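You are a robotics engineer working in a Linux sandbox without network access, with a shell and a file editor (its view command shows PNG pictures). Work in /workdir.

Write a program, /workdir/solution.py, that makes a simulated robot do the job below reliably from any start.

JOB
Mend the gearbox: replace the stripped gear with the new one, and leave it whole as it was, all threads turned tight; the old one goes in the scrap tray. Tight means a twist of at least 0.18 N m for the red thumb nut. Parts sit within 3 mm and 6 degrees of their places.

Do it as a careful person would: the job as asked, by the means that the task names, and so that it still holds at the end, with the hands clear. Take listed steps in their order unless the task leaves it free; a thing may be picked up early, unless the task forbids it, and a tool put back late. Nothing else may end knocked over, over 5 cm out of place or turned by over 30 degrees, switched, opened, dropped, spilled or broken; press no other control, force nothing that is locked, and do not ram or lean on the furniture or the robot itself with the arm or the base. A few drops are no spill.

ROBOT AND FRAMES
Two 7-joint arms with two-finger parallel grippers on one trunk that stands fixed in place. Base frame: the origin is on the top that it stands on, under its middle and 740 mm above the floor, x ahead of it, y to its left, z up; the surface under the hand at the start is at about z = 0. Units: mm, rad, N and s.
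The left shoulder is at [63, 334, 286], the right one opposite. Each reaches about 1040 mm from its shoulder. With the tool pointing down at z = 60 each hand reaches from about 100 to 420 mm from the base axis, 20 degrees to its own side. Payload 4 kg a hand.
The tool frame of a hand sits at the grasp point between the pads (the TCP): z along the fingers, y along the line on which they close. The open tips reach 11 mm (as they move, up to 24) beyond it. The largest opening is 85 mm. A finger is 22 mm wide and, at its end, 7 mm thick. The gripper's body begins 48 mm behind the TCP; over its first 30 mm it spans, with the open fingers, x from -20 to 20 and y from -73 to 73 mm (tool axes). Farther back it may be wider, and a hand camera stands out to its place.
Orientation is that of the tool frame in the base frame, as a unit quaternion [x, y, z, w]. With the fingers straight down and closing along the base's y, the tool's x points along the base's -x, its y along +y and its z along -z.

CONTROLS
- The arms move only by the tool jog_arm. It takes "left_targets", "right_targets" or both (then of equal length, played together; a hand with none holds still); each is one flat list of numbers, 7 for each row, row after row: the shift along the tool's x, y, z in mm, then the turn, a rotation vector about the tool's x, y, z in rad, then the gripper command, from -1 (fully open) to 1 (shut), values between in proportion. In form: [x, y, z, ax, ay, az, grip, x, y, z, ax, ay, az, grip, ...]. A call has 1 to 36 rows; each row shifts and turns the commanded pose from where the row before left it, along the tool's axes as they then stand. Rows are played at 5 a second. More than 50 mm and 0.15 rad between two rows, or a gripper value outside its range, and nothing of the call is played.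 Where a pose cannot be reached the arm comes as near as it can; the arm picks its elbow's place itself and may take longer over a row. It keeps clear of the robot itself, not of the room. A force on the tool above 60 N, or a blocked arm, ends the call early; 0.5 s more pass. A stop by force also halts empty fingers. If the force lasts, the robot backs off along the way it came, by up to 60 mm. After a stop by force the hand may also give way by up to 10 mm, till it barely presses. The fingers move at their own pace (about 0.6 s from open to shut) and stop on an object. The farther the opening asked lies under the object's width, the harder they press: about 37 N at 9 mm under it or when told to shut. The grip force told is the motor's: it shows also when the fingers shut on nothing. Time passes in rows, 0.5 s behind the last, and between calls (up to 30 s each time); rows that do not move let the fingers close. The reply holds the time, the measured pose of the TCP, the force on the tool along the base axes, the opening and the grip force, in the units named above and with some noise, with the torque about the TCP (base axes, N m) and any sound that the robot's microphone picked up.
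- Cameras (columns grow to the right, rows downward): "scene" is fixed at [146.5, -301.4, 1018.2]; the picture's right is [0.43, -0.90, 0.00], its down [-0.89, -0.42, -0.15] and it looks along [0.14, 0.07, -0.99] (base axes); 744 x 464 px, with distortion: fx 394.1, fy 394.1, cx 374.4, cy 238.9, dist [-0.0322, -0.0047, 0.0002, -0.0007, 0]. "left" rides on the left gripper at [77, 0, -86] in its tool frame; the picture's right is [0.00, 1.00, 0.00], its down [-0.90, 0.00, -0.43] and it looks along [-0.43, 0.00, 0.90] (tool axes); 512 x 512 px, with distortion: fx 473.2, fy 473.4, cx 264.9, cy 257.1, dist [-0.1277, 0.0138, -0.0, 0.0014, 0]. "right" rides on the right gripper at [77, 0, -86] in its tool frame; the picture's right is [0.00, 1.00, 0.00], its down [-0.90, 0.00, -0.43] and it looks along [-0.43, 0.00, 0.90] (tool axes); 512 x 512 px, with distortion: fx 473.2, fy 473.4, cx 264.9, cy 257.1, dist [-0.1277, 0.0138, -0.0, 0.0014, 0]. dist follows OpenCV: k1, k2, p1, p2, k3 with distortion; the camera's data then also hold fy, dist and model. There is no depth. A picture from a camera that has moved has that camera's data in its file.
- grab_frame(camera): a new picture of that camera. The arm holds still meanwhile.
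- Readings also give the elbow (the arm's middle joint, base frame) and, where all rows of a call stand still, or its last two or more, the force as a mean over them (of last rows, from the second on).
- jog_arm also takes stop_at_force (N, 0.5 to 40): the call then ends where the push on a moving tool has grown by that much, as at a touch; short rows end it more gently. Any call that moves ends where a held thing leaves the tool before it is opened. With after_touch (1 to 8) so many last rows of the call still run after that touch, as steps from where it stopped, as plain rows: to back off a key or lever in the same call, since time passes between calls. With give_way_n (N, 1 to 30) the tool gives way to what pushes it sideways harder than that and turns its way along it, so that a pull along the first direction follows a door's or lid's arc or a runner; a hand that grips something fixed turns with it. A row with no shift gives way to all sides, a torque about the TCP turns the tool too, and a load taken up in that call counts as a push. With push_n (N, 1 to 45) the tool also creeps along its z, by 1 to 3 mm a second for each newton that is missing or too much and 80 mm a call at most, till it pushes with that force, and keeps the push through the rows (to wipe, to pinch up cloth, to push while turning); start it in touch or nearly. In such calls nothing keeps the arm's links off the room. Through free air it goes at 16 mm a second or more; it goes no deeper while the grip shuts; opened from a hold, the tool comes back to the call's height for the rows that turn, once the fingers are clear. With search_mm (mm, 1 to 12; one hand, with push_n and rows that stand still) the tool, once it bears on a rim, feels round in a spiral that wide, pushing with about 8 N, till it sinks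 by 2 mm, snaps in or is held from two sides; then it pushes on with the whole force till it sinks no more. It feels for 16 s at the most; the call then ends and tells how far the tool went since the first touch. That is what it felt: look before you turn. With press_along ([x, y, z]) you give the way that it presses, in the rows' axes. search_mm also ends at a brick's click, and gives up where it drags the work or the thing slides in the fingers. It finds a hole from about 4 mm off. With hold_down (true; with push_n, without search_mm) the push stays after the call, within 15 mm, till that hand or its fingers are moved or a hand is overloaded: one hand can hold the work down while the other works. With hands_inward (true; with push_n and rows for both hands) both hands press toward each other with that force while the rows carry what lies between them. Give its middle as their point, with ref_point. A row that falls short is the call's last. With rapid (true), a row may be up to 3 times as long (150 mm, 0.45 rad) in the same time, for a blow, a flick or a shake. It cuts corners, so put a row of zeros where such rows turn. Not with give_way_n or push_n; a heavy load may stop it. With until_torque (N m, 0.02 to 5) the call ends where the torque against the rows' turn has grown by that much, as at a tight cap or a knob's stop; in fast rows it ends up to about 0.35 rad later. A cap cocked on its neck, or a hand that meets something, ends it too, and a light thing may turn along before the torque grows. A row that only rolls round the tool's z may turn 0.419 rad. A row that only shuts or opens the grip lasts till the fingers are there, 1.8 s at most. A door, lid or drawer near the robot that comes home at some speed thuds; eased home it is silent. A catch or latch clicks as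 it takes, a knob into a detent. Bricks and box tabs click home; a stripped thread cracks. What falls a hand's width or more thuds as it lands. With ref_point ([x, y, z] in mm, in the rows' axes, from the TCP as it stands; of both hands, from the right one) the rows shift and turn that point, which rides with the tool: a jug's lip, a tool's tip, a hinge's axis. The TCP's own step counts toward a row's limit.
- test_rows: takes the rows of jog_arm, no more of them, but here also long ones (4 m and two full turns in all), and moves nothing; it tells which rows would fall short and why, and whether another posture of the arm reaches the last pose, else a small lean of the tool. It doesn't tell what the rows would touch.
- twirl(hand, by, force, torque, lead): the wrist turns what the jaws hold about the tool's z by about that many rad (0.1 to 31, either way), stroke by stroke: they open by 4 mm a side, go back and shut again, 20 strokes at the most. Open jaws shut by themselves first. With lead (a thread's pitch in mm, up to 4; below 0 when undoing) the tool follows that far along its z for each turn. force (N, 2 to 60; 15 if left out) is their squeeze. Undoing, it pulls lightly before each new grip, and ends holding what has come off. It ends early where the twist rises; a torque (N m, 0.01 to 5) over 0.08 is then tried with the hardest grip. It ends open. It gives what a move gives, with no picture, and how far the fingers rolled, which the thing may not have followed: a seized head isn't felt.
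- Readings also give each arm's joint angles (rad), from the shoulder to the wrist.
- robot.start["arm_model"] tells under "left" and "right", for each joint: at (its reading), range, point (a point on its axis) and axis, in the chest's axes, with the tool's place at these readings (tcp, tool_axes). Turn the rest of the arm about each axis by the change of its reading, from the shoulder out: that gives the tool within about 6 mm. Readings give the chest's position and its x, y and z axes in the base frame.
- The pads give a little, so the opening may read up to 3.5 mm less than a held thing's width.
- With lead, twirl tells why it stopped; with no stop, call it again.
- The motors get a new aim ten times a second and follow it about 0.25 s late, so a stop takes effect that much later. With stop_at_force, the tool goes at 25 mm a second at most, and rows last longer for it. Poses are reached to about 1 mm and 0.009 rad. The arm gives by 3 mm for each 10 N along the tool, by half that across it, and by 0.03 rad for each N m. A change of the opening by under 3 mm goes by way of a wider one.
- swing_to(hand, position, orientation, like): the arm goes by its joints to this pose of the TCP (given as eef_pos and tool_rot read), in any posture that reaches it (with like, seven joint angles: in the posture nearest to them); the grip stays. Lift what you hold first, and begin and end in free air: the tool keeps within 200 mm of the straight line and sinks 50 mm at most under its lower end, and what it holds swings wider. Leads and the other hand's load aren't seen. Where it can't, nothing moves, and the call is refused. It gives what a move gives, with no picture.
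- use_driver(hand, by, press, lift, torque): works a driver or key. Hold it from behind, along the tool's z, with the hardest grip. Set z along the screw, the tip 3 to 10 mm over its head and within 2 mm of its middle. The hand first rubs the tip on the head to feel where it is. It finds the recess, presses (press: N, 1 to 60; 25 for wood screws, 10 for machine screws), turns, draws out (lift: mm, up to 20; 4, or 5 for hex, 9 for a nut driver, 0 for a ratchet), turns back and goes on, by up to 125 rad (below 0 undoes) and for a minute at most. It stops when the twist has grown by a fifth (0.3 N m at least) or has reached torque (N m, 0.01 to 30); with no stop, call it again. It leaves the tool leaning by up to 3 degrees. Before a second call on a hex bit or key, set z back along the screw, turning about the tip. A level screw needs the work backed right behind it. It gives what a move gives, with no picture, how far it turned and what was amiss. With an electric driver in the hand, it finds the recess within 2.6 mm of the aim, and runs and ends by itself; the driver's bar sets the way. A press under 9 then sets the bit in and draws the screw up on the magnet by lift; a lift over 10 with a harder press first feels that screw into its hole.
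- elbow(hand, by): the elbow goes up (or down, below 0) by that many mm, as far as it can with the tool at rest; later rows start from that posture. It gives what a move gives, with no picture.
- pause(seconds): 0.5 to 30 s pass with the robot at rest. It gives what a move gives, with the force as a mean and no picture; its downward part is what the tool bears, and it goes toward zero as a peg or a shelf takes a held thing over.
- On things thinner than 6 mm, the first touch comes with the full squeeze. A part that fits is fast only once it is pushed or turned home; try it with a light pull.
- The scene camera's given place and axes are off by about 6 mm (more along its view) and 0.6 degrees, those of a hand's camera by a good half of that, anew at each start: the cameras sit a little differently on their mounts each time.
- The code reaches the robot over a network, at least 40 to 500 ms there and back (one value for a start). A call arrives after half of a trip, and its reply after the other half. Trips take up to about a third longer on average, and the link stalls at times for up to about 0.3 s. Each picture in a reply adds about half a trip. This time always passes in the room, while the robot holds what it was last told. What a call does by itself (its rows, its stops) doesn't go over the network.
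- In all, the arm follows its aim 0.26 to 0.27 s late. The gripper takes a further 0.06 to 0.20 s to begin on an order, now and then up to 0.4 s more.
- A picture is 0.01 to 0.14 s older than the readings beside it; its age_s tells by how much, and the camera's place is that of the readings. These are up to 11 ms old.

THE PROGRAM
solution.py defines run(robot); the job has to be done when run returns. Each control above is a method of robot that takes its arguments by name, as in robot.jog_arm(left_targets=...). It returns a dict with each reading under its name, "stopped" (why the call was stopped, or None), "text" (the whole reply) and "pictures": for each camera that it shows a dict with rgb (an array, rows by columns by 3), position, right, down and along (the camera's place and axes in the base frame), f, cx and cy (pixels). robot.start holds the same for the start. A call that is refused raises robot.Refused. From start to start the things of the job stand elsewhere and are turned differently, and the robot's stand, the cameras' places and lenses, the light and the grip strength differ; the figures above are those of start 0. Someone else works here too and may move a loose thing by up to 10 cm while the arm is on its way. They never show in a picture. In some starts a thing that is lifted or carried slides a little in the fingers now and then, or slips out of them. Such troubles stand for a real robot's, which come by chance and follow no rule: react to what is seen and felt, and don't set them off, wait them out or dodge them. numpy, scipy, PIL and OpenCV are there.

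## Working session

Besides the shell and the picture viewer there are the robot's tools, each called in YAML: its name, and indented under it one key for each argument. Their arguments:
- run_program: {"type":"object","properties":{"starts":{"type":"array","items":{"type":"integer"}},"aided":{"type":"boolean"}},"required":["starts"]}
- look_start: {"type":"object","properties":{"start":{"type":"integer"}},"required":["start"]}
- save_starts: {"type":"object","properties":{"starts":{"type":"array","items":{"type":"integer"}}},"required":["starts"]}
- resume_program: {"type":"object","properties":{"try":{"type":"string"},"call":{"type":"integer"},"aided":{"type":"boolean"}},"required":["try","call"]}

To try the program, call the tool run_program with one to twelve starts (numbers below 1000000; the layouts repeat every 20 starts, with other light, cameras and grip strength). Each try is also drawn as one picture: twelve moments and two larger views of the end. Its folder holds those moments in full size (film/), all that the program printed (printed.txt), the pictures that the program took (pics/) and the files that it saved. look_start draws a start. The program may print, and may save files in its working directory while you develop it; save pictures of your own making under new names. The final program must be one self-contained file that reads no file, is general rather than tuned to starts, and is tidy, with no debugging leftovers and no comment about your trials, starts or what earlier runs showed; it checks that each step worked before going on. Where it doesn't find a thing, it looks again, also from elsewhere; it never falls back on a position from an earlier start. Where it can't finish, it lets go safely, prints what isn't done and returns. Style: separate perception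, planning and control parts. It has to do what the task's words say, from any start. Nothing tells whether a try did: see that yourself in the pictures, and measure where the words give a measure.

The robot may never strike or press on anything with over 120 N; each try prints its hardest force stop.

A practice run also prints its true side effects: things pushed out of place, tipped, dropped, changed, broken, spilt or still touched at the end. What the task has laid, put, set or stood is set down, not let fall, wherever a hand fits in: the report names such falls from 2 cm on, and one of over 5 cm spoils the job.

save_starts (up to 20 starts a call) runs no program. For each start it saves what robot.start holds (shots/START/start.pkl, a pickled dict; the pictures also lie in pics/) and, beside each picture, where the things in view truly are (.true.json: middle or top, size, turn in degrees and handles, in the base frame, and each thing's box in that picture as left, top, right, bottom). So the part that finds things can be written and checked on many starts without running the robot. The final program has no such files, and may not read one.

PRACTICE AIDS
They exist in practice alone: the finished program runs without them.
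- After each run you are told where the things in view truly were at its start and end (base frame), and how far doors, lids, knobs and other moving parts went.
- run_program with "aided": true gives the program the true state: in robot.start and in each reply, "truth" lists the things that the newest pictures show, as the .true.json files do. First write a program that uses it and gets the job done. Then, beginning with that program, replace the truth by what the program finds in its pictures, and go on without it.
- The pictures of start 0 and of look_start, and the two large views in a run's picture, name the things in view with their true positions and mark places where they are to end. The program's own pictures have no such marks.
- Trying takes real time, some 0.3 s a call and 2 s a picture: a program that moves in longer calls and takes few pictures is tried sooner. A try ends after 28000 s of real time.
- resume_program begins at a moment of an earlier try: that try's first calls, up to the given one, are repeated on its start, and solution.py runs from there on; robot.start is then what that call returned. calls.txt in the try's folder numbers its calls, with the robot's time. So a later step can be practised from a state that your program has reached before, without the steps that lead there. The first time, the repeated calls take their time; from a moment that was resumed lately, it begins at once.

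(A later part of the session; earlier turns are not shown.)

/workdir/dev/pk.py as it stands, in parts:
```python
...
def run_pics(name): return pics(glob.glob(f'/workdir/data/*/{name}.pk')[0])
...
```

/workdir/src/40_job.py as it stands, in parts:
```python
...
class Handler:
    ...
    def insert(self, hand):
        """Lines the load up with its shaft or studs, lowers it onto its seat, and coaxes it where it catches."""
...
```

run_program:
  starts: [40,41,42,44,45,46,47,49,52,54,57,59]
  aided: true

```text
start 40: the program ran to its end; ended at 3376 s after 4146 calls; force stops 1, the hardest at 70 N; side effects: none; picture: runs/027_start40/film.png
truly, at the start (base frame, mm): new gear middle [122.0, -245.0, 10.0], turned -51.0 degrees; green gear middle [264.0, -172.0, 42.0], turned -45.0 degrees; orange output gear middle [291.0, -199.0, 64.0], turned -45.0 degrees; long sleeve middle [238.0, -146.0, 54.0], turned -45.0 degrees; short sleeve middle [264.0, -172.0, 59.0], turned -45.0 degrees; clear gearbox cover middle [260.0, -168.0, 82.0], turned -45.0 degrees; red thumb nut middle [172.0, -125.0, 81.0], turned -45.0 degrees; red thumb nut middle [217.0, -80.0, 81.0], turned -45.0 degrees; red thumb nut middle [325.0, -233.0, 81.0], turned -45.0 degrees; stripped gear middle [239.0, -144.0, 31.0], turned -45.0 degrees; scrap tray top [467.0, -353.0, 4.0], turned -45.0 degrees; leaflet middle [603.0, 1.0, 133.0], turned -40.0 degrees; scrap tray middle [467.0, -353.0, 18.0], turned -45.0 degrees
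truly, at the end (base frame, mm): new gear middle [122.0, -245.0, 10.0], turned -51.0 degrees; green gear middle [264.0, -172.0, 42.0], turned -45.0 degrees; orange output gear middle [291.0, -199.0, 64.0], turned -45.0 degrees; long sleeve middle [299.0, -76.0, 7.0], turned 166.0 degrees; short sleeve middle [264.0, -172.0, 59.0], turned -45.0 degrees; clear gearbox cover middle [297.0, -14.0, 18.0], turned -9.0 degrees; red thumb nut middle [220.0, 85.0, 9.0], turned 7.0 degrees; red thumb nut middle [373.0, -91.0, 13.0], turned -8.0 degrees; red thumb nut middle [329.0, -98.0, 11.0], turned 112.0 degrees; stripped gear middle [239.0, -144.0, 31.0], turned -45.0 degrees; scrap tray top [467.0, -353.0, 4.0], turned -45.0 degrees; leaflet middle [603.0, 1.0, 133.0], turned -40.0 degrees
Trying again: the thumb nut is not in the fingers.
Trying again: the fingers did not get hold of the thumb nut.
Trying again: the left arm was stopped on its way: stopped in row 18 (left hand): the arm was blocked (upper arm on something outside); the commanded pose is now the measured one.
Trying again: the left arm was stopped on its way: stopped in row 10 (left hand): the arm was blocked (upper arm on something outside); the commanded pose is now the measured one.
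Trying again: the left arm was stopped on its way: None.
Trying again: the thumb nut is not in the fingers.
Trying again: the cover is not in the fingers.
Trying again: the long sleeve is not in the fingers.
Trying again: the fingers did not get hold of the long sleeve.
Trying again: no hand can take hold of the fallen long sleeve.
Trying again: the right arm was stopped on its way: stopped in row 21 (left hand): the arm was blocked (hand on the other arm); the commanded pose is now the measured one.
Trying again: the left arm was stopped on its way: stopped in row 11 (left hand): the arm was blocked (upper arm on something outside); the commanded pose is now the measured one.
Trying again: a move of the right arm was refused: row 1 steps farther than a row can; nothing moved.
Trying again: a move of the right arm was refused: row 1 steps farther than a row can; nothing moved.
Trying again: the left arm was stopped on its way: None.
Trying again: a move of the right arm was refused: row 1 steps farther than a row can; nothing moved.
Trying again: the left arm was stopped on its way: stopped in row 10 (left hand): the arm was blocked (upper arm on something outside); the commanded pose is now the measured one.
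Trying again: the left arm was stopped on its way: stopped in row 8 (left hand): the arm was blocked (upper arm on something outside); the commanded pose is now the measured one.
Giving up: Stuck('the long sleeve could not be brought to the table').
Not done: long sleeve to the table, short sleeve to the table, orange gear to the table, green gear to the table, stripped gear to the tray, new gear to the seat, green gear to the seat, orange gear to the seat, long sleeve to the seat, short sleeve to the seat, cover to the seat, thumb nut to the seat, thumb nut to the seat, thumb nut to the seat.

start 41: the program ran to its end; ended at 4184 s after 2716 calls; force stops 0; side effects: none; picture: runs/027_start41/film.png
truly, at the start (base frame, mm): new gear middle [233.0, 85.0, 10.0], turned -177.0 degrees; green gear middle [215.0, -258.0, 42.0], turned -90.0 degrees; orange output gear middle [215.0, -296.0, 64.0], turned -90.0 degrees; long sleeve middle [215.0, -221.0, 54.0], turned -90.0 degrees; short sleeve middle [215.0, -258.0, 59.0], turned -90.0 degrees; clear gearbox cover middle [215.0, -252.0, 82.0], turned -90.0 degrees; red thumb nut middle [183.0, -160.0, 81.0], turned -90.0 degrees; red thumb nut middle [247.0, -160.0, 81.0], turned -90.0 degrees; red thumb nut middle [215.0, -344.0, 81.0], turned -90.0 degrees; stripped gear middle [217.0, -221.0, 31.0], turned -90.0 degrees; scrap tray top [230.0, -530.0, 4.0], turned -90.0 degrees; leaflet middle [584.0, -142.0, 133.0], turned -71.0 degrees; scrap tray middle [230.0, -530.0, 18.0], turned -90.0 degrees; small stock bin middle [300.0, -835.0, 35.0], turned -90.0 degrees
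truly, at the end (base frame, mm): new gear middle [215.0, -221.0, 31.0], turned 118.0 degrees; green gear middle [215.0, -258.0, 42.0], turned -74.0 degrees; orange output gear middle [215.0, -296.0, 64.0], turned -111.0 degrees; long sleeve middle [215.0, -222.0, 54.0], turned 48.0 degrees; short sleeve middle [215.0, -258.0, 59.0], turned -46.0 degrees; clear gearbox cover middle [214.0, -253.0, 81.0], turned -90.0 degrees; red thumb nut middle [183.0, -160.0, 81.0], turned -47.0 degrees; red thumb nut middle [247.0, -160.0, 81.0], turned -107.0 degrees; red thumb nut middle [215.0, -344.0, 81.0], turned 83.0 degrees; stripped gear middle [237.0, -532.0, 14.0], turned -124.0 degrees; scrap tray top [230.0, -530.0, 4.0], turned -90.0 degrees; leaflet middle [584.0, -142.0, 133.0], turned -71.0 degrees
Trying again: the long sleeve is not in the fingers.
Trying again: the long sleeve is not where it was.
Trying again: the fingers did not get hold of the long sleeve.
Trying again: the left arm was stopped on its way: None.
Trying again: the long sleeve was not found.
Trying again: the long sleeve is not where it was.
Trying again: the short sleeve is not in the fingers.
Trying again: the stripped gear is not in the fingers.
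Trying again: the new gear is not in the fingers.
Trying again: the green gear is not in the fingers.
Trying again: the orange gear is not in the fingers.
Trying again: the short sleeve is not in the fingers.
Trying again: the cover is not in the fingers.
Trying again: the thumb nut is not in the fingers.
Done: the new gear is in, the nuts are tight, and the stripped gear is in the scrap tray.

start 42: the program ran to its end; ended at 3221 s after 2162 calls; force stops 0; side effects: none; picture: runs/027_start42/film.png
truly, at the start (base frame, mm): new gear middle [279.0, 278.0, 10.0], turned -8.0 degrees; green gear middle [215.0, 42.0, 42.0], turned -90.0 degrees; orange output gear middle [215.0, 4.0, 64.0], turned -90.0 degrees; long sleeve middle [215.0, 79.0, 54.0], turned -90.0 degrees; short sleeve middle [215.0, 42.0, 59.0], turned -90.0 degrees; clear gearbox cover middle [215.0, 48.0, 82.0], turned -90.0 degrees; red thumb nut middle [183.0, 140.0, 81.0], turned -90.0 degrees; red thumb nut middle [247.0, 140.0, 81.0], turned -90.0 degrees; red thumb nut middle [215.0, -44.0, 81.0], turned -90.0 degrees; stripped gear middle [217.0, 79.0, 31.0], turned -90.0 degrees; scrap tray top [230.0, -230.0, 4.0], turned -90.0 degrees; leaflet middle [531.0, 77.0, 133.0], turned -99.0 degrees; scrap tray middle [230.0, -230.0, 18.0], turned -90.0 degrees
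truly, at the end (base frame, mm): new gear middle [279.0, 278.0, 10.0], turned -8.0 degrees; green gear middle [215.0, 42.0, 42.0], turned -90.0 degrees; orange output gear middle [215.0, 4.0, 64.0], turned -90.0 degrees; long sleeve middle [321.0, 201.0, 13.0], turned -116.0 degrees; short sleeve middle [414.0, 130.0, 7.0], turned -176.0 degrees; clear gearbox cover middle [402.0, -247.0, 15.0], turned -83.0 degrees; red thumb nut middle [199.0, 226.0, 9.0], turned 0.0 degrees; red thumb nut middle [321.0, -111.0, 9.0], turned 32.0 degrees; red thumb nut middle [344.0, 80.0, 9.0], turned 20.0 degrees; stripped gear middle [217.0, 79.0, 31.0], turned -90.0 degrees; scrap tray top [230.0, -230.0, 4.0], turned -90.0 degrees; leaflet middle [531.0, 77.0, 133.0], turned -99.0 degrees; scrap tray middle [230.0, -230.0, 18.0], turned -90.0 degrees; small stock bin middle [300.0, 635.0, 35.0], turned -90.0 degrees
Trying again: the cover is not in the fingers.
Trying again: the short sleeve is not in the fingers.
Trying again: no hand can take hold of the fallen short sleeve.
Trying again: no hand can take hold of the fallen short sleeve.
Trying again: the fingers did not get hold of the short sleeve.
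Trying again: the short sleeve was not found.
Trying again: no hand can take hold of the fallen short sleeve.
Trying again: no hand can take hold of the fallen short sleeve.
Trying again: the fingers did not get hold of the short sleeve.
Trying again: the short sleeve was not found.
Giving up: Stuck('the short sleeve could not be brought to the table').
Not done: short sleeve to the table, orange gear to the table, green gear to the table, stripped gear to the tray, new gear to the seat, green gear to the seat, orange gear to the seat, long sleeve to the seat, short sleeve to the seat, cover to the seat, thumb nut to the seat, thumb nut to the seat, thumb nut to the seat.

start 44: the program ran to its end; ended at 2346 s after 1417 calls; force stops 0; side effects: none; picture: runs/027_start44/film.png
truly, at the start (base frame, mm): new gear middle [235.0, 22.0, 10.0], turned -180.0 degrees; green gear middle [215.0, -308.0, 42.0], turned -90.0 degrees; orange output gear middle [215.0, -346.0, 64.0], turned -90.0 degrees; long sleeve middle [215.0, -271.0, 54.0], turned -90.0 degrees; short sleeve middle [215.0, -308.0, 59.0], turned -90.0 degrees; clear gearbox cover middle [215.0, -302.0, 82.0], turned -90.0 degrees; red thumb nut middle [183.0, -210.0, 81.0], turned -90.0 degrees; red thumb nut middle [247.0, -210.0, 81.0], turned -90.0 degrees; red thumb nut middle [215.0, -394.0, 81.0], turned -90.0 degrees; stripped gear middle [217.0, -271.0, 31.0], turned -90.0 degrees; scrap tray top [230.0, -580.0, 4.0], turned -90.0 degrees; leaflet middle [499.0, -418.0, 133.0], turned -88.0 degrees; scrap tray middle [230.0, -580.0, 18.0], turned -90.0 degrees
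truly, at the end (base frame, mm): new gear middle [215.0, -272.0, 31.0], turned 173.0 degrees; green gear middle [215.0, -308.0, 42.0], turned -102.0 degrees; orange output gear middle [215.0, -346.0, 64.0], turned -125.0 degrees; long sleeve middle [215.0, -272.0, 54.0], turned -88.0 degrees; short sleeve middle [215.0, -308.0, 59.0], turned -158.0 degrees; clear gearbox cover middle [214.0, -303.0, 81.0], turned -90.0 degrees; red thumb nut middle [183.0, -210.0, 81.0], turned -71.0 degrees; red thumb nut middle [247.0, -210.0, 81.0], turned -74.0 degrees; red thumb nut middle [215.0, -394.0, 81.0], turned -64.0 degrees; stripped gear middle [235.0, -578.0, 14.0], turned -100.0 degrees; scrap tray top [230.0, -580.0, 4.0], turned -90.0 degrees; small stock bin middle [300.0, 285.0, 35.0], turned -90.0 degrees
Trying again: the cover is not in the fingers.
Trying again: something is in the way of the cover.
Trying again: the cover is not where it was.
Trying again: the stripped gear is not in the fingers.
Trying again: the new gear is not in the fingers.
Trying again: the thumb nut is not in the fingers.
Trying again: the thumb nut is not where it was.
Trying again: the thumb nut is not in the fingers.
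Done: the new gear is in, the nuts are tight, and the stripped gear is in the scrap tray.

start 45: the program ran to its end; ended at 3791 s after 2137 calls; force stops 0; side effects: none; picture: runs/027_start45/film.png
truly, at the start (base frame, mm): new gear middle [391.0, -249.0, 10.0], turned 150.0 degrees; green gear middle [215.0, -258.0, 42.0], turned -90.0 degrees; orange output gear middle [215.0, -296.0, 64.0], turned -90.0 degrees; long sleeve middle [215.0, -221.0, 54.0], turned -90.0 degrees; short sleeve middle [215.0, -258.0, 59.0], turned -90.0 degrees; clear gearbox cover middle [215.0, -252.0, 82.0], turned -90.0 degrees; red thumb nut middle [183.0, -160.0, 81.0], turned -90.0 degrees; red thumb nut middle [247.0, -160.0, 81.0], turned -90.0 degrees; red thumb nut middle [215.0, -344.0, 81.0], turned -90.0 degrees; stripped gear middle [217.0, -221.0, 31.0], turned -90.0 degrees; scrap tray top [230.0, -530.0, 4.0], turned -90.0 degrees; scrap tray middle [230.0, -530.0, 18.0], turned -90.0 degrees; leaflet middle [604.0, -253.0, 133.0], turned -76.0 degrees
truly, at the end (base frame, mm): new gear middle [215.0, -222.0, 31.0], turned 145.0 degrees; green gear middle [215.0, -258.0, 42.0], turned -163.0 degrees; orange output gear middle [215.0, -296.0, 64.0], turned -112.0 degrees; long sleeve middle [215.0, -222.0, 54.0], turned -49.0 degrees; short sleeve middle [215.0, -258.0, 59.0], turned -90.0 degrees; clear gearbox cover middle [564.0, 99.0, 15.0], turned -20.0 degrees; red thumb nut middle [201.0, -122.0, 9.0], turned 93.0 degrees; red thumb nut middle [301.0, -58.0, 9.0], turned 75.0 degrees; red thumb nut middle [199.0, -41.0, 9.0], turned -89.0 degrees; stripped gear middle [235.0, -529.0, 14.0], turned -64.0 degrees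; scrap tray top [230.0, -530.0, 4.0], turned -90.0 degrees
Trying again: the thumb nut is not in the fingers.
Trying again: the thumb nut is not in the fingers.
Trying again: the thumb nut is not in the fingers.
Trying again: the orange gear is not in the fingers.
Trying again: the green gear is not in the fingers.
Trying again: the fingers did not get hold of the green gear.
Trying again: the fingers did not get hold of the green gear.
Trying again: the right arm was stopped on its way: None.
Trying again: the stripped gear is not in the fingers.
Trying again: the green gear is not in the fingers.
Trying again: the long sleeve is not where it was.
Trying again: the cover stopped 3.6 mm short of its seat.
Trying again: the cover is not in the fingers.
Trying again: the cover slid in the fingers.
Trying again: the cover stopped 5.0 mm short of its seat.
Trying again: something is in the way of the cover.
Trying again: something is in the way of the cover.
Trying again: something is in the way of the cover.
Trying again: something is in the way of the cover.
Trying again: something is in the way of the cover.
Trying again: something is in the way of the cover.
Trying again: something is in the way of the cover.
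Giving up: Stuck('the cover could not be brought to the seat').
Not done: cover to the seat, thumb nut to the seat, thumb nut to the seat, thumb nut to the seat.

start 46: the program ran to its end; ended at 1371 s after 1333 calls; force stops 0; side effects: none; picture: runs/027_start46/film.png
truly, at the start (base frame, mm): new gear middle [313.0, -72.0, 10.0], turned 116.0 degrees; green gear middle [228.0, -136.0, 42.0], turned -45.0 degrees; orange output gear middle [255.0, -163.0, 64.0], turned -45.0 degrees; long sleeve middle [203.0, -111.0, 54.0], turned -45.0 degrees; short sleeve middle [228.0, -136.0, 59.0], turned -45.0 degrees; clear gearbox cover middle [224.0, -132.0, 82.0], turned -45.0 degrees; red thumb nut middle [136.0, -90.0, 81.0], turned -45.0 degrees; red thumb nut middle [182.0, -45.0, 81.0], turned -45.0 degrees; red thumb nut middle [289.0, -197.0, 81.0], turned -45.0 degrees; stripped gear middle [204.0, -109.0, 31.0], turned -45.0 degrees; scrap tray top [431.0, -318.0, 4.0], turned -45.0 degrees; leaflet middle [521.0, -6.0, 133.0], turned -35.0 degrees; scrap tray middle [431.0, -318.0, 18.0], turned -45.0 degrees
truly, at the end (base frame, mm): new gear middle [313.0, -72.0, 10.0], turned 116.0 degrees; green gear middle [295.0, -282.0, 10.0], turned -54.0 degrees; orange output gear middle [243.0, 151.0, 21.0], turned -52.0 degrees; long sleeve middle [345.0, -231.0, 13.0], turned -130.0 degrees; short sleeve middle [199.0, -304.0, 7.0], turned 84.0 degrees; clear gearbox cover middle [31.0, -176.0, 15.0], turned -34.0 degrees; red thumb nut middle [152.0, -232.0, 9.0], turned 133.0 degrees; red thumb nut middle [176.0, 57.0, 9.0], turned 52.0 degrees; red thumb nut middle [393.0, -184.0, 9.0], turned 86.0 degrees; stripped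 gear middle [335.0, -263.0, 24.0], turned -133.0 degrees; scrap tray top [431.0, -319.0, 4.0], turned -45.0 degrees; leaflet middle [521.0, -6.0, 133.0], turned -35.0 degrees; scrap tray middle [431.0, -319.0, 18.0], turned -45.0 degrees
Trying again: the cover is not in the fingers.
Trying again: the long sleeve is not in the fingers.
Trying again: the short sleeve is not in the fingers.
Trying again: the orange gear is not in the fingers.
Trying again: the stripped gear is not in the fingers.
Trying again: no hand can take hold of the fallen stripped gear.
Trying again: the right arm was stopped on its way: stopped in row 33 (left hand): the arm was blocked (hand on the other arm); the commanded pose is now the measured one.
Trying again: a move of the right arm was refused: row 1 steps farther than a row can; nothing moved.
Trying again: a move of the right arm was refused: row 1 steps farther than a row can; nothing moved.
Trying again: a move of the right arm was refused: row 1 steps farther than a row can; nothing moved.
Trying again: a move of the right arm was refused: row 1 steps farther than a row can; nothing moved.
Trying again: a move of the right arm was refused: row 1 steps farther than a row can; nothing moved.
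Trying again: a move of the right arm was refused: row 1 steps farther than a row can; nothing moved.
Trying again: a move of the right arm was refused: row 1 steps farther than a row can; nothing moved.
Trying again: a move of the right arm was refused: row 1 steps farther than a row can; nothing moved.
Giving up: Stuck('the stripped gear could not be brought to the tray').
Not done: stripped gear to the tray, new gear to the seat, green gear to the seat, orange gear to the seat, long sleeve to the seat, short sleeve to the seat, cover to the seat, thumb nut to the seat, thumb nut to the seat, thumb nut to the seat.

start 47: the program ran to its end; ended at 3100 s after 1936 calls; force stops 1, the hardest at 60 N; side effects: none; picture: runs/027_start47/film.png
truly, at the start (base frame, mm): new gear middle [70.0, 178.0, 10.0], turned -120.0 degrees; green gear middle [215.0, 42.0, 42.0], turned -90.0 degrees; orange output gear middle [215.0, 4.0, 64.0], turned -90.0 degrees; long sleeve middle [215.0, 79.0, 54.0], turned -90.0 degrees; short sleeve middle [215.0, 42.0, 59.0], turned -90.0 degrees; clear gearbox cover middle [215.0, 48.0, 82.0], turned -90.0 degrees; red thumb nut middle [183.0, 140.0, 81.0], turned -90.0 degrees; red thumb nut middle [247.0, 140.0, 81.0], turned -90.0 degrees; red thumb nut middle [215.0, -44.0, 81.0], turned -90.0 degrees; stripped gear middle [217.0, 79.0, 31.0], turned -90.0 degrees; scrap tray top [230.0, -230.0, 4.0], turned -90.0 degrees; leaflet middle [475.0, 82.0, 133.0], turned -70.0 degrees; scrap tray middle [230.0, -230.0, 18.0], turned -90.0 degrees
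truly, at the end (base frame, mm): new gear middle [70.0, 178.0, 10.0], turned -120.0 degrees; green gear middle [215.0, 42.0, 42.0], turned -90.0 degrees; orange output gear middle [215.0, 4.0, 64.0], turned -90.0 degrees; long sleeve middle [248.0, -112.0, 13.0], turned -102.0 degrees; clear gearbox cover middle [381.0, -336.0, 15.0], turned -147.0 degrees; red thumb nut middle [205.0, 212.0, 9.0], turned 21.0 degrees; stripped gear middle [217.0, 79.0, 31.0], turned -90.0 degrees; scrap tray top [230.0, -230.0, 4.0], turned -90.0 degrees; leaflet middle [385.0, -99.0, 58.0], turned -81.0 degrees; scrap tray middle [230.0, -230.0, 18.0], turned -90.0 degrees; small stock bin middle [300.0, 635.0, 35.0], turned -90.0 degrees
Trying again: the short sleeve is not in the fingers.
Trying again: no hand can take hold of the fallen short sleeve.
Trying again: no hand can take hold of the fallen short sleeve.
Trying again: the fingers did not get hold of the short sleeve.
Trying again: the short sleeve was not found.
Trying again: no hand can take hold of the fallen short sleeve.
Trying again: the right arm was stopped on its way: stopped in row 13 (right hand): the force on the tool passed its limit at 60 N (the readings are from after the stop); the commanded pose is now the measured one.
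Trying again: the left arm was stopped on its way: None.
Trying again: the right hand did not get in line: None.
Giving up: Stuck('the short sleeve could not be brought to the table').
Not done: short sleeve to the table, orange gear to the table, green gear to the table, stripped gear to the tray, new gear to the seat, green gear to the seat, orange gear to the seat, long sleeve to the seat, short sleeve to the seat, cover to the seat, thumb nut to the seat, thumb nut to the seat, thumb nut to the seat.

start 49: the program ran to its end; ended at 2854 s after 3949 calls; force stops 1, the hardest at 76 N; side effects: none; picture: runs/027_start49/film.png
truly, at the start (base frame, mm): new gear middle [237.0, 310.0, 10.0], turned 72.0 degrees; green gear middle [215.0, 42.0, 42.0], turned -90.0 degrees; orange output gear middle [215.0, 4.0, 64.0], turned -90.0 degrees; long sleeve middle [215.0, 79.0, 54.0], turned -90.0 degrees; short sleeve middle [215.0, 42.0, 59.0], turned -90.0 degrees; clear gearbox cover middle [215.0, 48.0, 82.0], turned -90.0 degrees; red thumb nut middle [183.0, 140.0, 81.0], turned -90.0 degrees; red thumb nut middle [247.0, 140.0, 81.0], turned -90.0 degrees; red thumb nut middle [215.0, -44.0, 81.0], turned -90.0 degrees; stripped gear middle [217.0, 79.0, 31.0], turned -90.0 degrees; scrap tray top [148.0, -116.0, 4.0], turned 172.0 degrees; leaflet middle [464.0, 127.0, 133.0], turned -85.0 degrees; scrap tray middle [148.0, -116.0, 18.0], turned 172.0 degrees
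truly, at the end (base frame, mm): new gear middle [237.0, 310.0, 10.0], turned 72.0 degrees; green gear middle [215.0, 42.0, 42.0], turned -90.0 degrees; orange output gear middle [242.0, -17.0, 53.0], turned -109.0 degrees; long sleeve middle [337.0, -155.0, 13.0], turned -143.0 degrees; short sleeve middle [392.0, -231.0, 7.0], turned -141.0 degrees; clear gearbox cover middle [247.0, -298.0, 15.0], turned -80.0 degrees; red thumb nut middle [223.0, 224.0, 9.0], turned -1.0 degrees; red thumb nut middle [302.0, -160.0, 9.0], turned -66.0 degrees; red thumb nut middle [271.0, -109.0, 9.0], turned 10.0 degrees; stripped gear middle [217.0, 79.0, 31.0], turned -90.0 degrees; scrap tray top [140.0, -115.0, 4.0], turned 168.0 degrees; scrap tray middle [140.0, -115.0, 18.0], turned 168.0 degrees; leaflet middle [492.0, 139.0, 133.0], turned -77.0 degrees
Trying again: the thumb nut is not in the fingers.
Trying again: the fingers did not get hold of the thumb nut.
Trying again: the right arm was stopped on its way: stopped in row 20 (left hand): the arm was blocked (hand on the other arm); the commanded pose is now the measured one.
Trying again: the right arm was stopped on its way: stopped in row 9 (left hand): the arm was blocked (hand on the other arm); the commanded pose is now the measured one.
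Trying again: the cover is not in the fingers.
Trying again: the right arm was stopped on its way: stopped in row 16 (left hand): the force on the tool passed its limit at 76 N (the readings are from after the stop) (hand on the other arm); the commanded pose is now the measured one.
Trying again: the right arm was stopped on its way: None.
Trying again: the right arm was stopped on its way: None.
Trying again: the long sleeve is not in the fingers.
Trying again: the orange gear is not in the fingers.
Trying again: the right arm was stopped on its way: None.
Trying again: the right arm was stopped on its way: None.
Trying again: the right arm was stopped on its way: None.
Trying again: the right arm was stopped on its way: stopped in row 5 (left hand): the arm was blocked (arm near the other arm); the commanded pose is now the measured one.
Trying again: the right arm was stopped on its way: None.
Trying again: the right arm was stopped on its way: None.
Trying again: the right arm was stopped on its way: None.
Trying again: the right arm was stopped on its way: None.
Trying again: the right arm was stopped on its way: stopped in row 4 (right hand): the arm was blocked (forearm on the other arm); the commanded pose is now the measured one.
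Trying again: the right arm was stopped on its way: stopped in row 1 (left hand): the arm was blocked (forearm on the other arm); the commanded pose is now the measured one.
Giving up: Stuck('the orange gear could not be brought to the table').
Not done: orange gear to the table, green gear to the table, stripped gear to the tray, new gear to the seat, green gear to the seat, orange gear to the seat, long sleeve to the seat, short sleeve to the seat, cover to the seat, thumb nut to the seat, thumb nut to the seat, thumb nut to the seat.

start 52: the program ran to its end; ended at 4375 s after 2732 calls; force stops 0; side effects: none; picture: runs/027_start52/film.png
truly, at the start (base frame, mm): new gear middle [296.0, 251.0, 10.0], turned 142.0 degrees; green gear middle [215.0, 42.0, 42.0], turned -90.0 degrees; orange output gear middle [215.0, 4.0, 64.0], turned -90.0 degrees; long sleeve middle [215.0, 79.0, 54.0], turned -90.0 degrees; short sleeve middle [215.0, 42.0, 59.0], turned -90.0 degrees; clear gearbox cover middle [215.0, 48.0, 82.0], turned -90.0 degrees; red thumb nut middle [183.0, 140.0, 81.0], turned -90.0 degrees; red thumb nut middle [247.0, 140.0, 81.0], turned -90.0 degrees; red thumb nut middle [215.0, -44.0, 81.0], turned -90.0 degrees; stripped gear middle [217.0, 79.0, 31.0], turned -90.0 degrees; scrap tray top [230.0, -230.0, 4.0], turned -90.0 degrees; leaflet middle [528.0, 96.0, 133.0], turned -74.0 degrees; scrap tray middle [230.0, -230.0, 18.0], turned -90.0 degrees
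truly, at the end (base frame, mm): new gear middle [296.0, 251.0, 10.0], turned 142.0 degrees; green gear middle [215.0, 42.0, 42.0], turned -90.0 degrees; orange output gear middle [215.0, 4.0, 64.0], turned -90.0 degrees; long sleeve middle [364.0, 244.0, 7.0], turned 5.0 degrees; short sleeve middle [215.0, 42.0, 59.0], turned -90.0 degrees; clear gearbox cover middle [440.0, -226.0, 15.0], turned -76.0 degrees; red thumb nut middle [344.0, -112.0, 9.0], turned -38.0 degrees; red thumb nut middle [200.0, 223.0, 9.0], turned 11.0 degrees; red thumb nut middle [344.0, 7.0, 9.0], turned 17.0 degrees; stripped gear middle [217.0, 79.0, 31.0], turned -90.0 degrees; scrap tray top [230.0, -230.0, 4.0], turned -90.0 degrees; small stock bin middle [300.0, 635.0, 35.0], turned -90.0 degrees; leaflet middle [528.0, 96.0, 133.0], turned -74.0 degrees; scrap tray middle [230.0, -230.0, 18.0], turned -90.0 degrees
Trying again: the thumb nut is not in the fingers.
Trying again: the cover is not in the fingers.
Trying again: the long sleeve is not in the fingers.
Trying again: no hand can take hold of the fallen long sleeve.
Trying again: the fingers did not get hold of the long sleeve.
Trying again: the long sleeve was not found.
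Trying again: the fingers did not get hold of the long sleeve.
Trying again: the long sleeve was not found.
Trying again: the fingers did not get hold of the long sleeve.
Giving up: Stuck('the long sleeve could not be brought to the table').
Not done: long sleeve to the table, short sleeve to the table, orange gear to the table, green gear to the table, stripped gear to the tray, new gear to the seat, green gear to the seat, orange gear to the seat, long sleeve to the seat, short sleeve to the seat, cover to the seat, thumb nut to the seat, thumb nut to the seat, thumb nut to the seat.

start 54: the program ran to its end; ended at 2335 s after 1415 calls; force stops 0; side effects: none; picture: runs/027_start54/film.png
truly, at the start (base frame, mm): new gear middle [203.0, -101.0, 10.0], turned -35.0 degrees; green gear middle [215.0, -308.0, 42.0], turned -90.0 degrees; orange output gear middle [215.0, -346.0, 64.0], turned -90.0 degrees; long sleeve middle [215.0, -271.0, 54.0], turned -90.0 degrees; clear gearbox cover middle [215.0, -302.0, 82.0], turned -90.0 degrees; red thumb nut middle [183.0, -210.0, 81.0], turned -90.0 degrees; red thumb nut middle [247.0, -210.0, 81.0], turned -90.0 degrees; red thumb nut middle [215.0, -394.0, 81.0], turned -90.0 degrees; stripped gear middle [217.0, -271.0, 31.0], turned -90.0 degrees; leaflet middle [586.0, -336.0, 133.0], turned -93.0 degrees; scrap tray middle [230.0, -580.0, 18.0], turned -90.0 degrees
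truly, at the end (base frame, mm): new gear middle [215.0, -272.0, 31.0], turned -35.0 degrees; green gear middle [215.0, -308.0, 42.0], turned -132.0 degrees; orange output gear middle [215.0, -346.0, 64.0], turned 13.0 degrees; long sleeve middle [215.0, -271.0, 54.0], turned -66.0 degrees; short sleeve middle [215.0, -308.0, 59.0], turned -99.0 degrees; clear gearbox cover middle [215.0, -302.0, 81.0], turned -90.0 degrees; red thumb nut middle [183.0, -210.0, 81.0], turned -94.0 degrees; red thumb nut middle [247.0, -210.0, 81.0], turned -114.0 degrees; red thumb nut middle [215.0, -394.0, 81.0], turned -48.0 degrees; stripped gear middle [232.0, -578.0, 14.0], turned 111.0 degrees; scrap tray top [230.0, -580.0, 4.0], turned -90.0 degrees; small stock bin middle [300.0, 285.0, 35.0], turned -90.0 degrees
Trying again: the thumb nut is not in the fingers.
Trying again: the short sleeve is not in the fingers.
Trying again: the new gear is not in the fingers.
Trying again: the green gear is not in the fingers.
Trying again: the green gear is not in the fingers.
Trying again: the orange gear is not in the fingers.
Trying again: the long sleeve is not in the fingers.
Trying again: the thumb nut is not in the fingers.
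Done: the new gear is in, the nuts are tight, and the stripped gear is in the scrap tray.

start 57: the program ran to its end; ended at 2917 s after 1954 calls; force stops 0; side effects: none; picture: runs/027_start57/film.png
truly, at the start (base frame, mm): new gear middle [176.0, 239.0, 10.0], turned -150.0 degrees; green gear middle [215.0, 42.0, 42.0], turned -90.0 degrees; orange output gear middle [215.0, 4.0, 64.0], turned -90.0 degrees; long sleeve middle [215.0, 79.0, 54.0], turned -90.0 degrees; short sleeve middle [215.0, 42.0, 59.0], turned -90.0 degrees; clear gearbox cover middle [215.0, 48.0, 82.0], turned -90.0 degrees; red thumb nut middle [183.0, 140.0, 81.0], turned -90.0 degrees; red thumb nut middle [247.0, 140.0, 81.0], turned -90.0 degrees; red thumb nut middle [215.0, -44.0, 81.0], turned -90.0 degrees; stripped gear middle [217.0, 79.0, 31.0], turned -90.0 degrees; scrap tray top [230.0, -230.0, 4.0], turned -90.0 degrees; leaflet middle [533.0, 70.0, 133.0], turned -71.0 degrees; scrap tray middle [230.0, -230.0, 18.0], turned -90.0 degrees
truly, at the end (base frame, mm): new gear middle [215.0, 79.0, 31.0], turned -147.0 degrees; green gear middle [215.0, 42.0, 42.0], turned -76.0 degrees; orange output gear middle [215.0, 4.0, 64.0], turned -178.0 degrees; long sleeve middle [215.0, 79.0, 54.0], turned 112.0 degrees; short sleeve middle [215.0, 42.0, 59.0], turned -91.0 degrees; clear gearbox cover middle [215.0, 48.0, 81.0], turned -90.0 degrees; red thumb nut middle [183.0, 140.0, 81.0], turned -154.0 degrees; red thumb nut middle [247.0, 140.0, 81.0], turned -158.0 degrees; red thumb nut middle [215.0, -44.0, 81.0], turned -172.0 degrees; stripped gear middle [237.0, -230.0, 14.0], turned -135.0 degrees; scrap tray top [230.0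, -230.0, 4.0], turned -90.0 degrees; scrap tray middle [230.0, -230.0, 18.0], turned -90.0 degrees; leaflet middle [533.0, 70.0, 133.0], turned -71.0 degrees
Trying again: the thumb nut is not in the fingers.
Trying again: the short sleeve is not in the fingers.
Trying again: the orange gear is not in the fingers.
Trying again: the orange gear is not in the fingers.
Trying again: the right hand found no way.
Trying again: the long sleeve is not in the fingers.
Done: the new gear is in, the nuts are tight, and the stripped gear is in the scrap tray.

start 59: the program ran to its end; ended at 4752 s after 2747 calls; force stops 0; side effects: none; picture: runs/027_start59/film.png
truly, at the start (base frame, mm): new gear middle [251.0, 313.0, 10.0], turned -177.0 degrees; green gear middle [215.0, 42.0, 42.0], turned -90.0 degrees; orange output gear middle [215.0, 4.0, 64.0], turned -90.0 degrees; long sleeve middle [215.0, 79.0, 54.0], turned -90.0 degrees; short sleeve middle [215.0, 42.0, 59.0], turned -90.0 degrees; clear gearbox cover middle [215.0, 48.0, 82.0], turned -90.0 degrees; red thumb nut middle [183.0, 140.0, 81.0], turned -90.0 degrees; red thumb nut middle [247.0, 140.0, 81.0], turned -90.0 degrees; red thumb nut middle [215.0, -44.0, 81.0], turned -90.0 degrees; stripped gear middle [217.0, 79.0, 31.0], turned -90.0 degrees; scrap tray top [230.0, -230.0, 4.0], turned -90.0 degrees; leaflet middle [555.0, 8.0, 133.0], turned -110.0 degrees
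truly, at the end (base frame, mm): new gear middle [215.0, 79.0, 31.0], turned -173.0 degrees; green gear middle [215.0, 42.0, 42.0], turned -108.0 degrees; orange output gear middle [215.0, 4.0, 64.0], turned -67.0 degrees; long sleeve middle [342.0, 1.0, 7.0], turned 165.0 degrees; short sleeve middle [296.0, 224.0, 7.0], turned -90.0 degrees; red thumb nut middle [225.0, 227.0, 9.0], turned -1.0 degrees; red thumb nut middle [135.0, -82.0, 9.0], turned 133.0 degrees; stripped gear middle [235.0, -213.0, 14.0], turned 176.0 degrees; scrap tray top [230.0, -230.0, 4.0], turned -90.0 degrees; leaflet middle [555.0, 8.0, 133.0], turned -110.0 degrees; small stock bin middle [300.0, -535.0, 35.0], turned -90.0 degrees; scrap tray middle [230.0, -230.0, 18.0], turned -90.0 degrees
Trying again: the thumb nut is not in the fingers.
Trying again: the stripped gear is not in the fingers.
Trying again: the green gear is not in the fingers.
Trying again: the orange gear is not in the fingers.
Trying again: the orange gear is not in the fingers.
Trying again: the long sleeve is not in the fingers.
Trying again: the fingers did not get hold of the long sleeve.
Trying again: the left arm was stopped on its way: None.
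Trying again: the right arm was stopped on its way: None.
Trying again: the left arm was stopped on its way: None.
Trying again: the left arm was stopped on its way: None.
Trying again: the fingers did not get hold of the long sleeve.
Trying again: the long sleeve was not found.
Trying again: the long sleeve is not where it was.
Giving up: Stuck('the long sleeve could not be brought to the seat').
Not done: long sleeve to the seat, short sleeve to the seat, cover to the seat, thumb nut to the seat, thumb nut to the seat, thumb nut to the seat.
```

```bash
cd /workdir; mkdir -p data/r027; for d in runs/027_*; do b=$(basename $d); cp $d/log.txt data/r027/$b.txt; cp $d/pics.pk data/r027/$b.pk; cp $d/film.png data/r027/$b.png; cp $d/calls.txt data/r027/$b.calls; done; for f in data/r027/*.txt; do echo "== $(basename $f .txt)"; grep -E "INJECT|find result" $f | sed -E 's/ +/ /g; s/ row.*in box/ box/; s/#[0-9]+ //; s/find result TRUE/  ->/; s/\.0([],])/\1/g; s/ y-?[0-9.]+ t/ t/; s/^ ?([0-9]+)\.[0-9]/\1/' | awk '/INJECT/{printf "\n%s %s %s:",$1,$3,$4; n=0; next} {n++; if(n<=3){$1="";printf "%s",$0}}'; echo; done | cut -c1-215
```

```text
== 027_start40

382 thumb nut: -> [165, -37, 9] t180 mine [165.4 -37.1 8.9] t180 -> [231, -2, 9] t180 mine [165.4 -37.1 8.9] t180 -> [231, -2, 9] t180 mine [231.1 -2. 8.9] t180
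1150 thumb nut: -> [327, -58, 9] t0 mine [326.5 -58.2 9. ] t0
1226 cover box: -> [297, -14, 18] t4 mine [285.3 -10.8 14.5] t0
1330 long sleeve: -> [299, -76, 7] t90 mine [ 239. -148.2 53.7] t0 -> [299, -76, 7] t90 mine [299.5 -75.7 11.9] t61 -> [299, -76, 7] t90 mine [299.5 -75.7 11.9] t61
== 027_start41

627 long sleeve: -> [215, -102, 7] t90 mine [ 214.7 -101.6 13.6] t52 -> [265, -31, 7] t90 mine [ 214.9 -221.6 53.7] t0 -> [265, -31, 7] t90 mine [ 214.9 -221.6 53.7] t0
2698 short sleeve: -> [379, -133, 7] t0 mine [ 378.8 -132.4 7.2] t0
2822 stripped gear: -> [383, -193, 10] t0 mine [ 381.1 -194.3 10. ] t0
2983 new gear: -> [248, 7, 10] t0 mine [248. 6.8 10. ] t0
3096 green gear: -> [198, -98, 10] t0 mine [197.8 -98.2 10. ] t0
3243 orange gear: -> [321, -133, 23] t3 mine [ 320.8 -133.7 21. ] t0
3393 short sleeve: -> [359, -155, 7] t0 mine [ 359.2 -155.5 7.2] t0
3537 cover box: -> [342, 120, 15] t0 mine [354.2 118. 14.5] t0
3678 thumb nut: -> [223, -64, 9] t0 mine [222.9 -64.1 9. ] t0
== 027_start42

563 cover box: -> [402, -247, 15] t0 mine [ 400.6 -235. 14.5] t0
682 short sleeve: -> [414, 130, 7] t90 mine [413.9 129.8 7.4] t90 -> [414, 130, 7] t90 mine [414.1 129.6 7.3] t90 -> [414, 130, 7] t90 mine [215. 42.2 59.2] t0
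== 027_start44

666 cover box: -> [333, -223, 26] t16 mine [ 335.5 -211.2 25.3] t0 -> [477, 9, 15] t0 mine [488.7 7.4 14.5] t0
1043 stripped gear: -> [284, -180, 16] t14 mine [ 281.5 -181.2 15.7] t0
1246 new gear: -> [223, 22, 10] t0 mine [223.3 22. 10. ] t0
1607 thumb nut: -> [278, -185, 11] t51 mine [ 278.5 -185. 12. ] t51 -> [308, -97, 9] t0 mine [307.7 -97. 9. ] t0
2077 thumb nut: -> [381, -71, 9] t0 mine [380.6 -71.1 9. ] t0
== 027_start45

357 thumb nut: -> [201, -122, 9] t0 mine [ 201.4 -121.9 9. ] t0 -> [207, -36, 9] t180 mine [206.6 -35.6 8.4] t180 -> [297, -64, 13] t90 mine [297.2 -64. 13.4] t91
1057 thumb nut: -> [191, -213, 81] t0 mine [ 191. -212.6 82.3] t0
1265 orange gear: -> [412, 41, 21] t0 mine [412.1 41.4 21. ] t0
1340 green gear: -> [497, 178, 10] t180 mine [496.9 178.2 20.8] t0 -> [497, 178, 10] t180 mine [ 214.9 -257.9 42. ] t0 -> [497, 178, 10] t180 mine [ 214.9 -257.9 42. ] t0
2534 stripped gear: -> [344, -174, 29] t50 mine [ 342.2 -173.7 26.7] t53
2818 green gear: -> [337, -197, 15] t153 mine [ 337.6 -196.6 15.1] t152 -> [367, -282, 26] t90 mine [ 366.9 -282.4 25.9] t90 -> [369, -277, 10] t0 mine [ 368.8 -276.6 10. ] t0
3492 cover box: -> [252, -49, 33] t0 mine [263.4 -43.2 31.3] t0
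== 027_start46

586 cover box: -> [31, -176, 15] t0 mine [ 20.6 -169.8 14.5] t0
648 long sleeve: -> [310, -173, 31] t0 mine [ 310.4 -173. 31.7] t0
765 short sleeve: -> [414, -142, 7] t90 mine [ 413.6 -141.9 7.5] t90 -> [199, -304, 7] t0 mine [ 199. -303.7 7.2] t0
941 orange gear: -> [243, 151, 21] t0 mine [243.1 151.4 21. ] t0
1038 stripped gear: -> [335, -263, 24] t38 mine [ 333.8 -262.9 24.7] t42 -> [335, -263, 24] t38 mine [ 333.8 -262.9 24.7] t42 -> [335, -263, 24] t38 mine [ 333.8 -262.9 24.7] t42
== 027_start47

675 short sleeve: -> [367, 44, 7] t90 mine [366.9 43.8 7.5] t90 -> [367, 44, 7] t90 mine [366.9 43.7 7.5] t90 -> [363, 42, 7] t90 mine [215.1 42.1 59.2] t0
== 027_start49

494 thumb nut: -> [337, 11, 9] t180 mine [328.4 -17.3 10.1] t175 -> [337, 12, 9] t180 mine [336.9 11.8 8.9] t180 -> [296, -136, 9] t180 mine [ 295.5 -135.8 8.8] t180
1130 cover box: -> [253, -260, 40] t37 mine [ 311.2 -270. 92.6] t0 -> [249, -271, 38] t35 mine [ 311.2 -270. 92.6] t0 -> [249, -279, 36] t30 mine [ 311.2 -270. 92.6] t0
1683 long sleeve: -> [337, -155, 13] t0 mine [ 337.3 -155.3 12.8] t0
1801 orange gear: -> [242, -17, 53] t61 mine [261.1 -46.4 113.7] t0 -> [242, -17, 53] t61 mine [261.1 -46.4 113.7] t0 -> [242, -17, 53] t61 mine [261.1 -46.4 113.7] t0
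== 027_start52
 -> [344, -112, 9] t0 mine [ 344.3 -112.3 9. ] t0
623 cover box: -> [440, -226, 15] t0 mine [ 437.4 -214.6 14.5] t0
720 long sleeve: -> [364, 244, 7] t90 mine [363. 243.4 13.8] t49 find result mine [215. 78.4 53.8] t0 -> [364, 244, 7] t90 mine [215. 78.4 53.8] t0
== 027_start54
 -> [236, -43, 9] t0 mine [235.7 -43.1 9. ] t0
765 short sleeve: -> [345, -207, 7] t0 mine [ 344.4 -206.9 7.2] t0 -> [213, -96, 10] t0 mine [213.4 -96.4 10. ] t0
1154 green gear: -> [466, -4, 15] t0 mine [465.9 -3.8 15.9] t0 -> [466, -4, 15] t0 mine [465.8 -4.2 15.9] t0
1352 orange gear: -> [360, -343, 21] t0 mine [ 359.9 -342.8 21. ] t0
1496 long sleeve: -> [267, -138, 13] t0 mine [ 267.2 -138.5 12.8] t0
2050 thumb nut: -> [236, -43, 9] t0 mine [236.3 -42.8 9. ] t0
== 027_start57

587 thumb nut: -> [251, 93, 81] t0 mine [251.3 92.5 86.3] t175 -> [337, 80, 13] t90 mine [337.1 79.6 13.9] t91 -> [249, -112, 13] t90 mine [ 249.4 -112. 13.3] t91
1005 short sleeve: -> [390, -33, 7] t90 mine [390.3 -33. 7.4] t90 -> [232, -114, 7] t90 mine [ 232.4 -114.3 7.4] t90 -> [381, -52, 7] t90 mine [380.9 -51.6 7.4] t90
1380 orange gear: -> [429, -20, 21] t0 mine [429.1 -19.5 21. ] t0
1727 orange gear: -> [351, 40, 16] t123 mine [351.5 40.9 18.5] t125 -> [425, 432, 21] t0 mine [425.1 431.7 21. ] t0
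2133 long sleeve: -> [246, 285, 13] t180 mine [246.4 285.2 12.8] t0
== 027_start59

604 thumb nut: -> [135, -82, 9] t0 mine [135.4 -82.2 9. ] t0
908 stripped gear: -> [271, -99, 10] t0 mine [269.1 -97.8 10. ] t0
1096 green gear: -> [314, -98, 10] t0 mine [313.5 -97.9 10. ] t0 -> [393, -326, 21] t0 mine [ 392.8 -326.5 21. ] t0
1309 orange gear: -> [366, -221, 21] t0 mine [ 366.4 -221.4 21. ] t0
1438 long sleeve: -> [327, 15, 7] t90 mine [326.9 15.4 12.8] t56 -> [325, 13, 7] t90 mine [326.9 15.4 12.8] t56 -> [325, 13, 7] t90 mine [326.9 15.4 12.8] t56
```

```bash
cd /workdir; for s in 40 46 49 47; do echo "== $s"; grep -E "reply.*(blocked|limit|out of reach|short by)" data/r027/027_start$s.txt | head -7 | sed -E 's/ +/ /g; s/ F \[[^]]*\] w [0-9.]+//' | cut -c1-230; done; python3 - <<'E'
import sys; sys.path.insert(0,'/workdir/dev')
from pk import *
for n,ts in ((46,(1100,1371)),(49,(560,760))):
    for p in run_pics(f'027_start{n}'):
        if ts[0]<p['t']<ts[1] and p['tool'] is not None: print(n,'%.0f'%p['t'],p['cam'][0],p['tool'][:3,3].round(),end=' | ')
    print()
E
```

```text
== 40
 531.5 #283 reply [248.2 -24.6 133.7] the left upper arm leant on something, up to 63 N | hardest press of base, trunk or arm so far: 60 N | stops so far: 1 | stopped in row 18 (left hand): the arm was blocked (upper arm on someth
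 764.7 #411 reply [196.7 26.7 104.5] the left upper arm leant on something, up to 134 N | hardest press of base, trunk or arm so far: 112 N | stops so far: 2 | stopped in row 10 (left hand): the arm was blocked (upper arm on somet
2062.4 #1099 reply [280.4 3.5 276. ] hardest press of base, trunk or arm so far: 112 N | stops so far: 3 | stopped in row 21 (left hand): the arm was blocked (hand on the other arm)
2070.1 #1103 reply [388.9 -50.2 298.2] the left upper arm leant on something, up to 62 N | hardest press of base, trunk or arm so far: 112 N | stops so far: 4 | stopped in row 11 (left hand): the arm was blocked (upper arm on some
2330.0 #1735 reply [387.2 -50.4 302.3] the left upper arm leant on something, up to 48 N | hardest press of base, trunk or arm so far: 112 N | stops so far: 5 | stopped in row 3 (left hand): the arm was blocked (upper arm on somet
2590.5 #2370 reply [360.1 45.3 326. ] hardest press of base, trunk or arm so far: 112 N | stops so far: 6 | stopped in row 11 (left hand): the arm was blocked (hand on the other arm)
3207.8 #3761 reply [320.2 56.6 299.7] hardest press of base, trunk or arm so far: 112 N | stops so far: 7, the hardest at 70 N | stopped in row 10 (right hand): the force on the tool passed its limit at 70 N (the readings are from
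== 46
1312.4 #865 reply [339. -57.8 272.1] stops so far: 1 | stopped in row 33 (left hand): the arm was blocked (hand on the other arm)
== 49
1020.4 #500 reply [ 318.1 -134.3 109.6] stops so far: 1 | stopped in row 20 (left hand): the arm was blocked (hand on the other arm)
1025.8 #505 reply [ 320.6 -169.8 105.4] the left forearm leant on something, up to 37 N | hardest press of base, trunk or arm so far: 33 N | stops so far: 2 | stopped in row 9 (left hand): the arm was blocked (hand on the other ar
1353.4 #629 reply [ 299.3 -169.3 125.6] the left forearm leant on something, up to 21 N | hardest press of base, trunk or arm so far: 33 N | stops so far: 3, the hardest at 76 N | stopped in row 16 (left hand): the force on the to
2026.5 #1531 reply [219.3 11.3 178.1] right hand out of reach, approached as far as the arm can: row 1 | the right forearm leant on something, up to 20 N | hardest press of base, trunk or arm so far: 33 N | stops so far: 3, the ha
2263.1 #2229 reply [219.5 7.5 201. ] right hand out of reach, approached as far as the arm can: row 1 | the right forearm leant on something, up to 88 N | hardest press of base, trunk or arm so far: 81 N | stops so far: 4, the har
2265.4 #2232 reply [219. 8.3 203. ] the right forearm leant on something, up to 7 N | hardest press of base, trunk or arm so far: 81 N | stops so far: 5, the hardest at 76 N | stopped in row 5 (left hand): the arm was blocked (arm
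2311.7 #2347 reply [211.2 10.1 177.4] right hand out of reach, approached as far as the arm can: row 35 (row 35: the arm would meet the other arm; short by 1.0 mm and 0.07 rad) | hardest press of base, trunk or arm so far: 81 N | 
== 47
2280.7 #1417 reply [224. 307.7 199.3] stops so far: 1, the hardest at 60 N | stopped in row 13 (right hand): the force on the tool passed its limit at 60 N (the readings are from after the stop)
2579.0 #1614 reply [-104.3 -146.8 310.7] left hand out of reach, approached as far as the arm can: row 9 (row 9: the arm would meet the robot's body; short by 6.0 mm and 0.0 rad) | stops so far: 1, the hardest at 60 N
46 1102 l [ 335. -252.  122.] | 46 1108 l [ 327. -254.   87.] | 46 1113 l [ 323. -258.  122.] | 46 1118 l [ 327. -265.  121.] | 46 1133 l [ 298. -258.  226.] | 46 1144 l [ 352. -232.  226.] | 46 1152 l [ 235. -163.  225.] | 46 1158 l [ 192. -129.  226.] | 46 1167 l [ 247. -110.  226.] | 46 1175 l [-82. -86. 240.] | 46 1181 l [218.  19. 273.] | 46 1187 l [260. 188. 257.] | 46 1191 l [281. 289. 301.] | 46 1202 l [ 378. -164.  272.] | 46 1207 l [ 126. -199.  278.] | 46 1211 l [-111. -174.  279.] | 46 1226 l [ 177. -341.  273.] | 46 1239 l [ 284. -368.  274.] | 46 1244 l [ 492. -260.  272.] | 46 1252 r [ 227. -652.  312.] | 46 1258 r [ 393. -433.  274.] | 46 1265 r [ 366. -163.  276.] | 46 1269 r [157.   6. 277.] | 46 1276 r [ -8. 198. 281.] | 46 1286 r [188. 165. 274.] | 
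49 593 r [317. -27. 229.] | 49 602 r [329.  36. 158.] | 49 610 r [306.  19. 117.] | 49 616 r [320.  -6. 157.] | 49 622 r [333.  18. 160.] | 49 630 r [341.  12.  86.] | 49 671 r [ 320. -117.  227.] | 49 678 r [ 294. -114.   84.] | 49 684 r [ 276. -127.   83.] | 49 689 r [ 278. -148.   83.] | 49 694 r [ 299. -156.   84.] | 49 700 r [ 316. -140.   82.] | 
```

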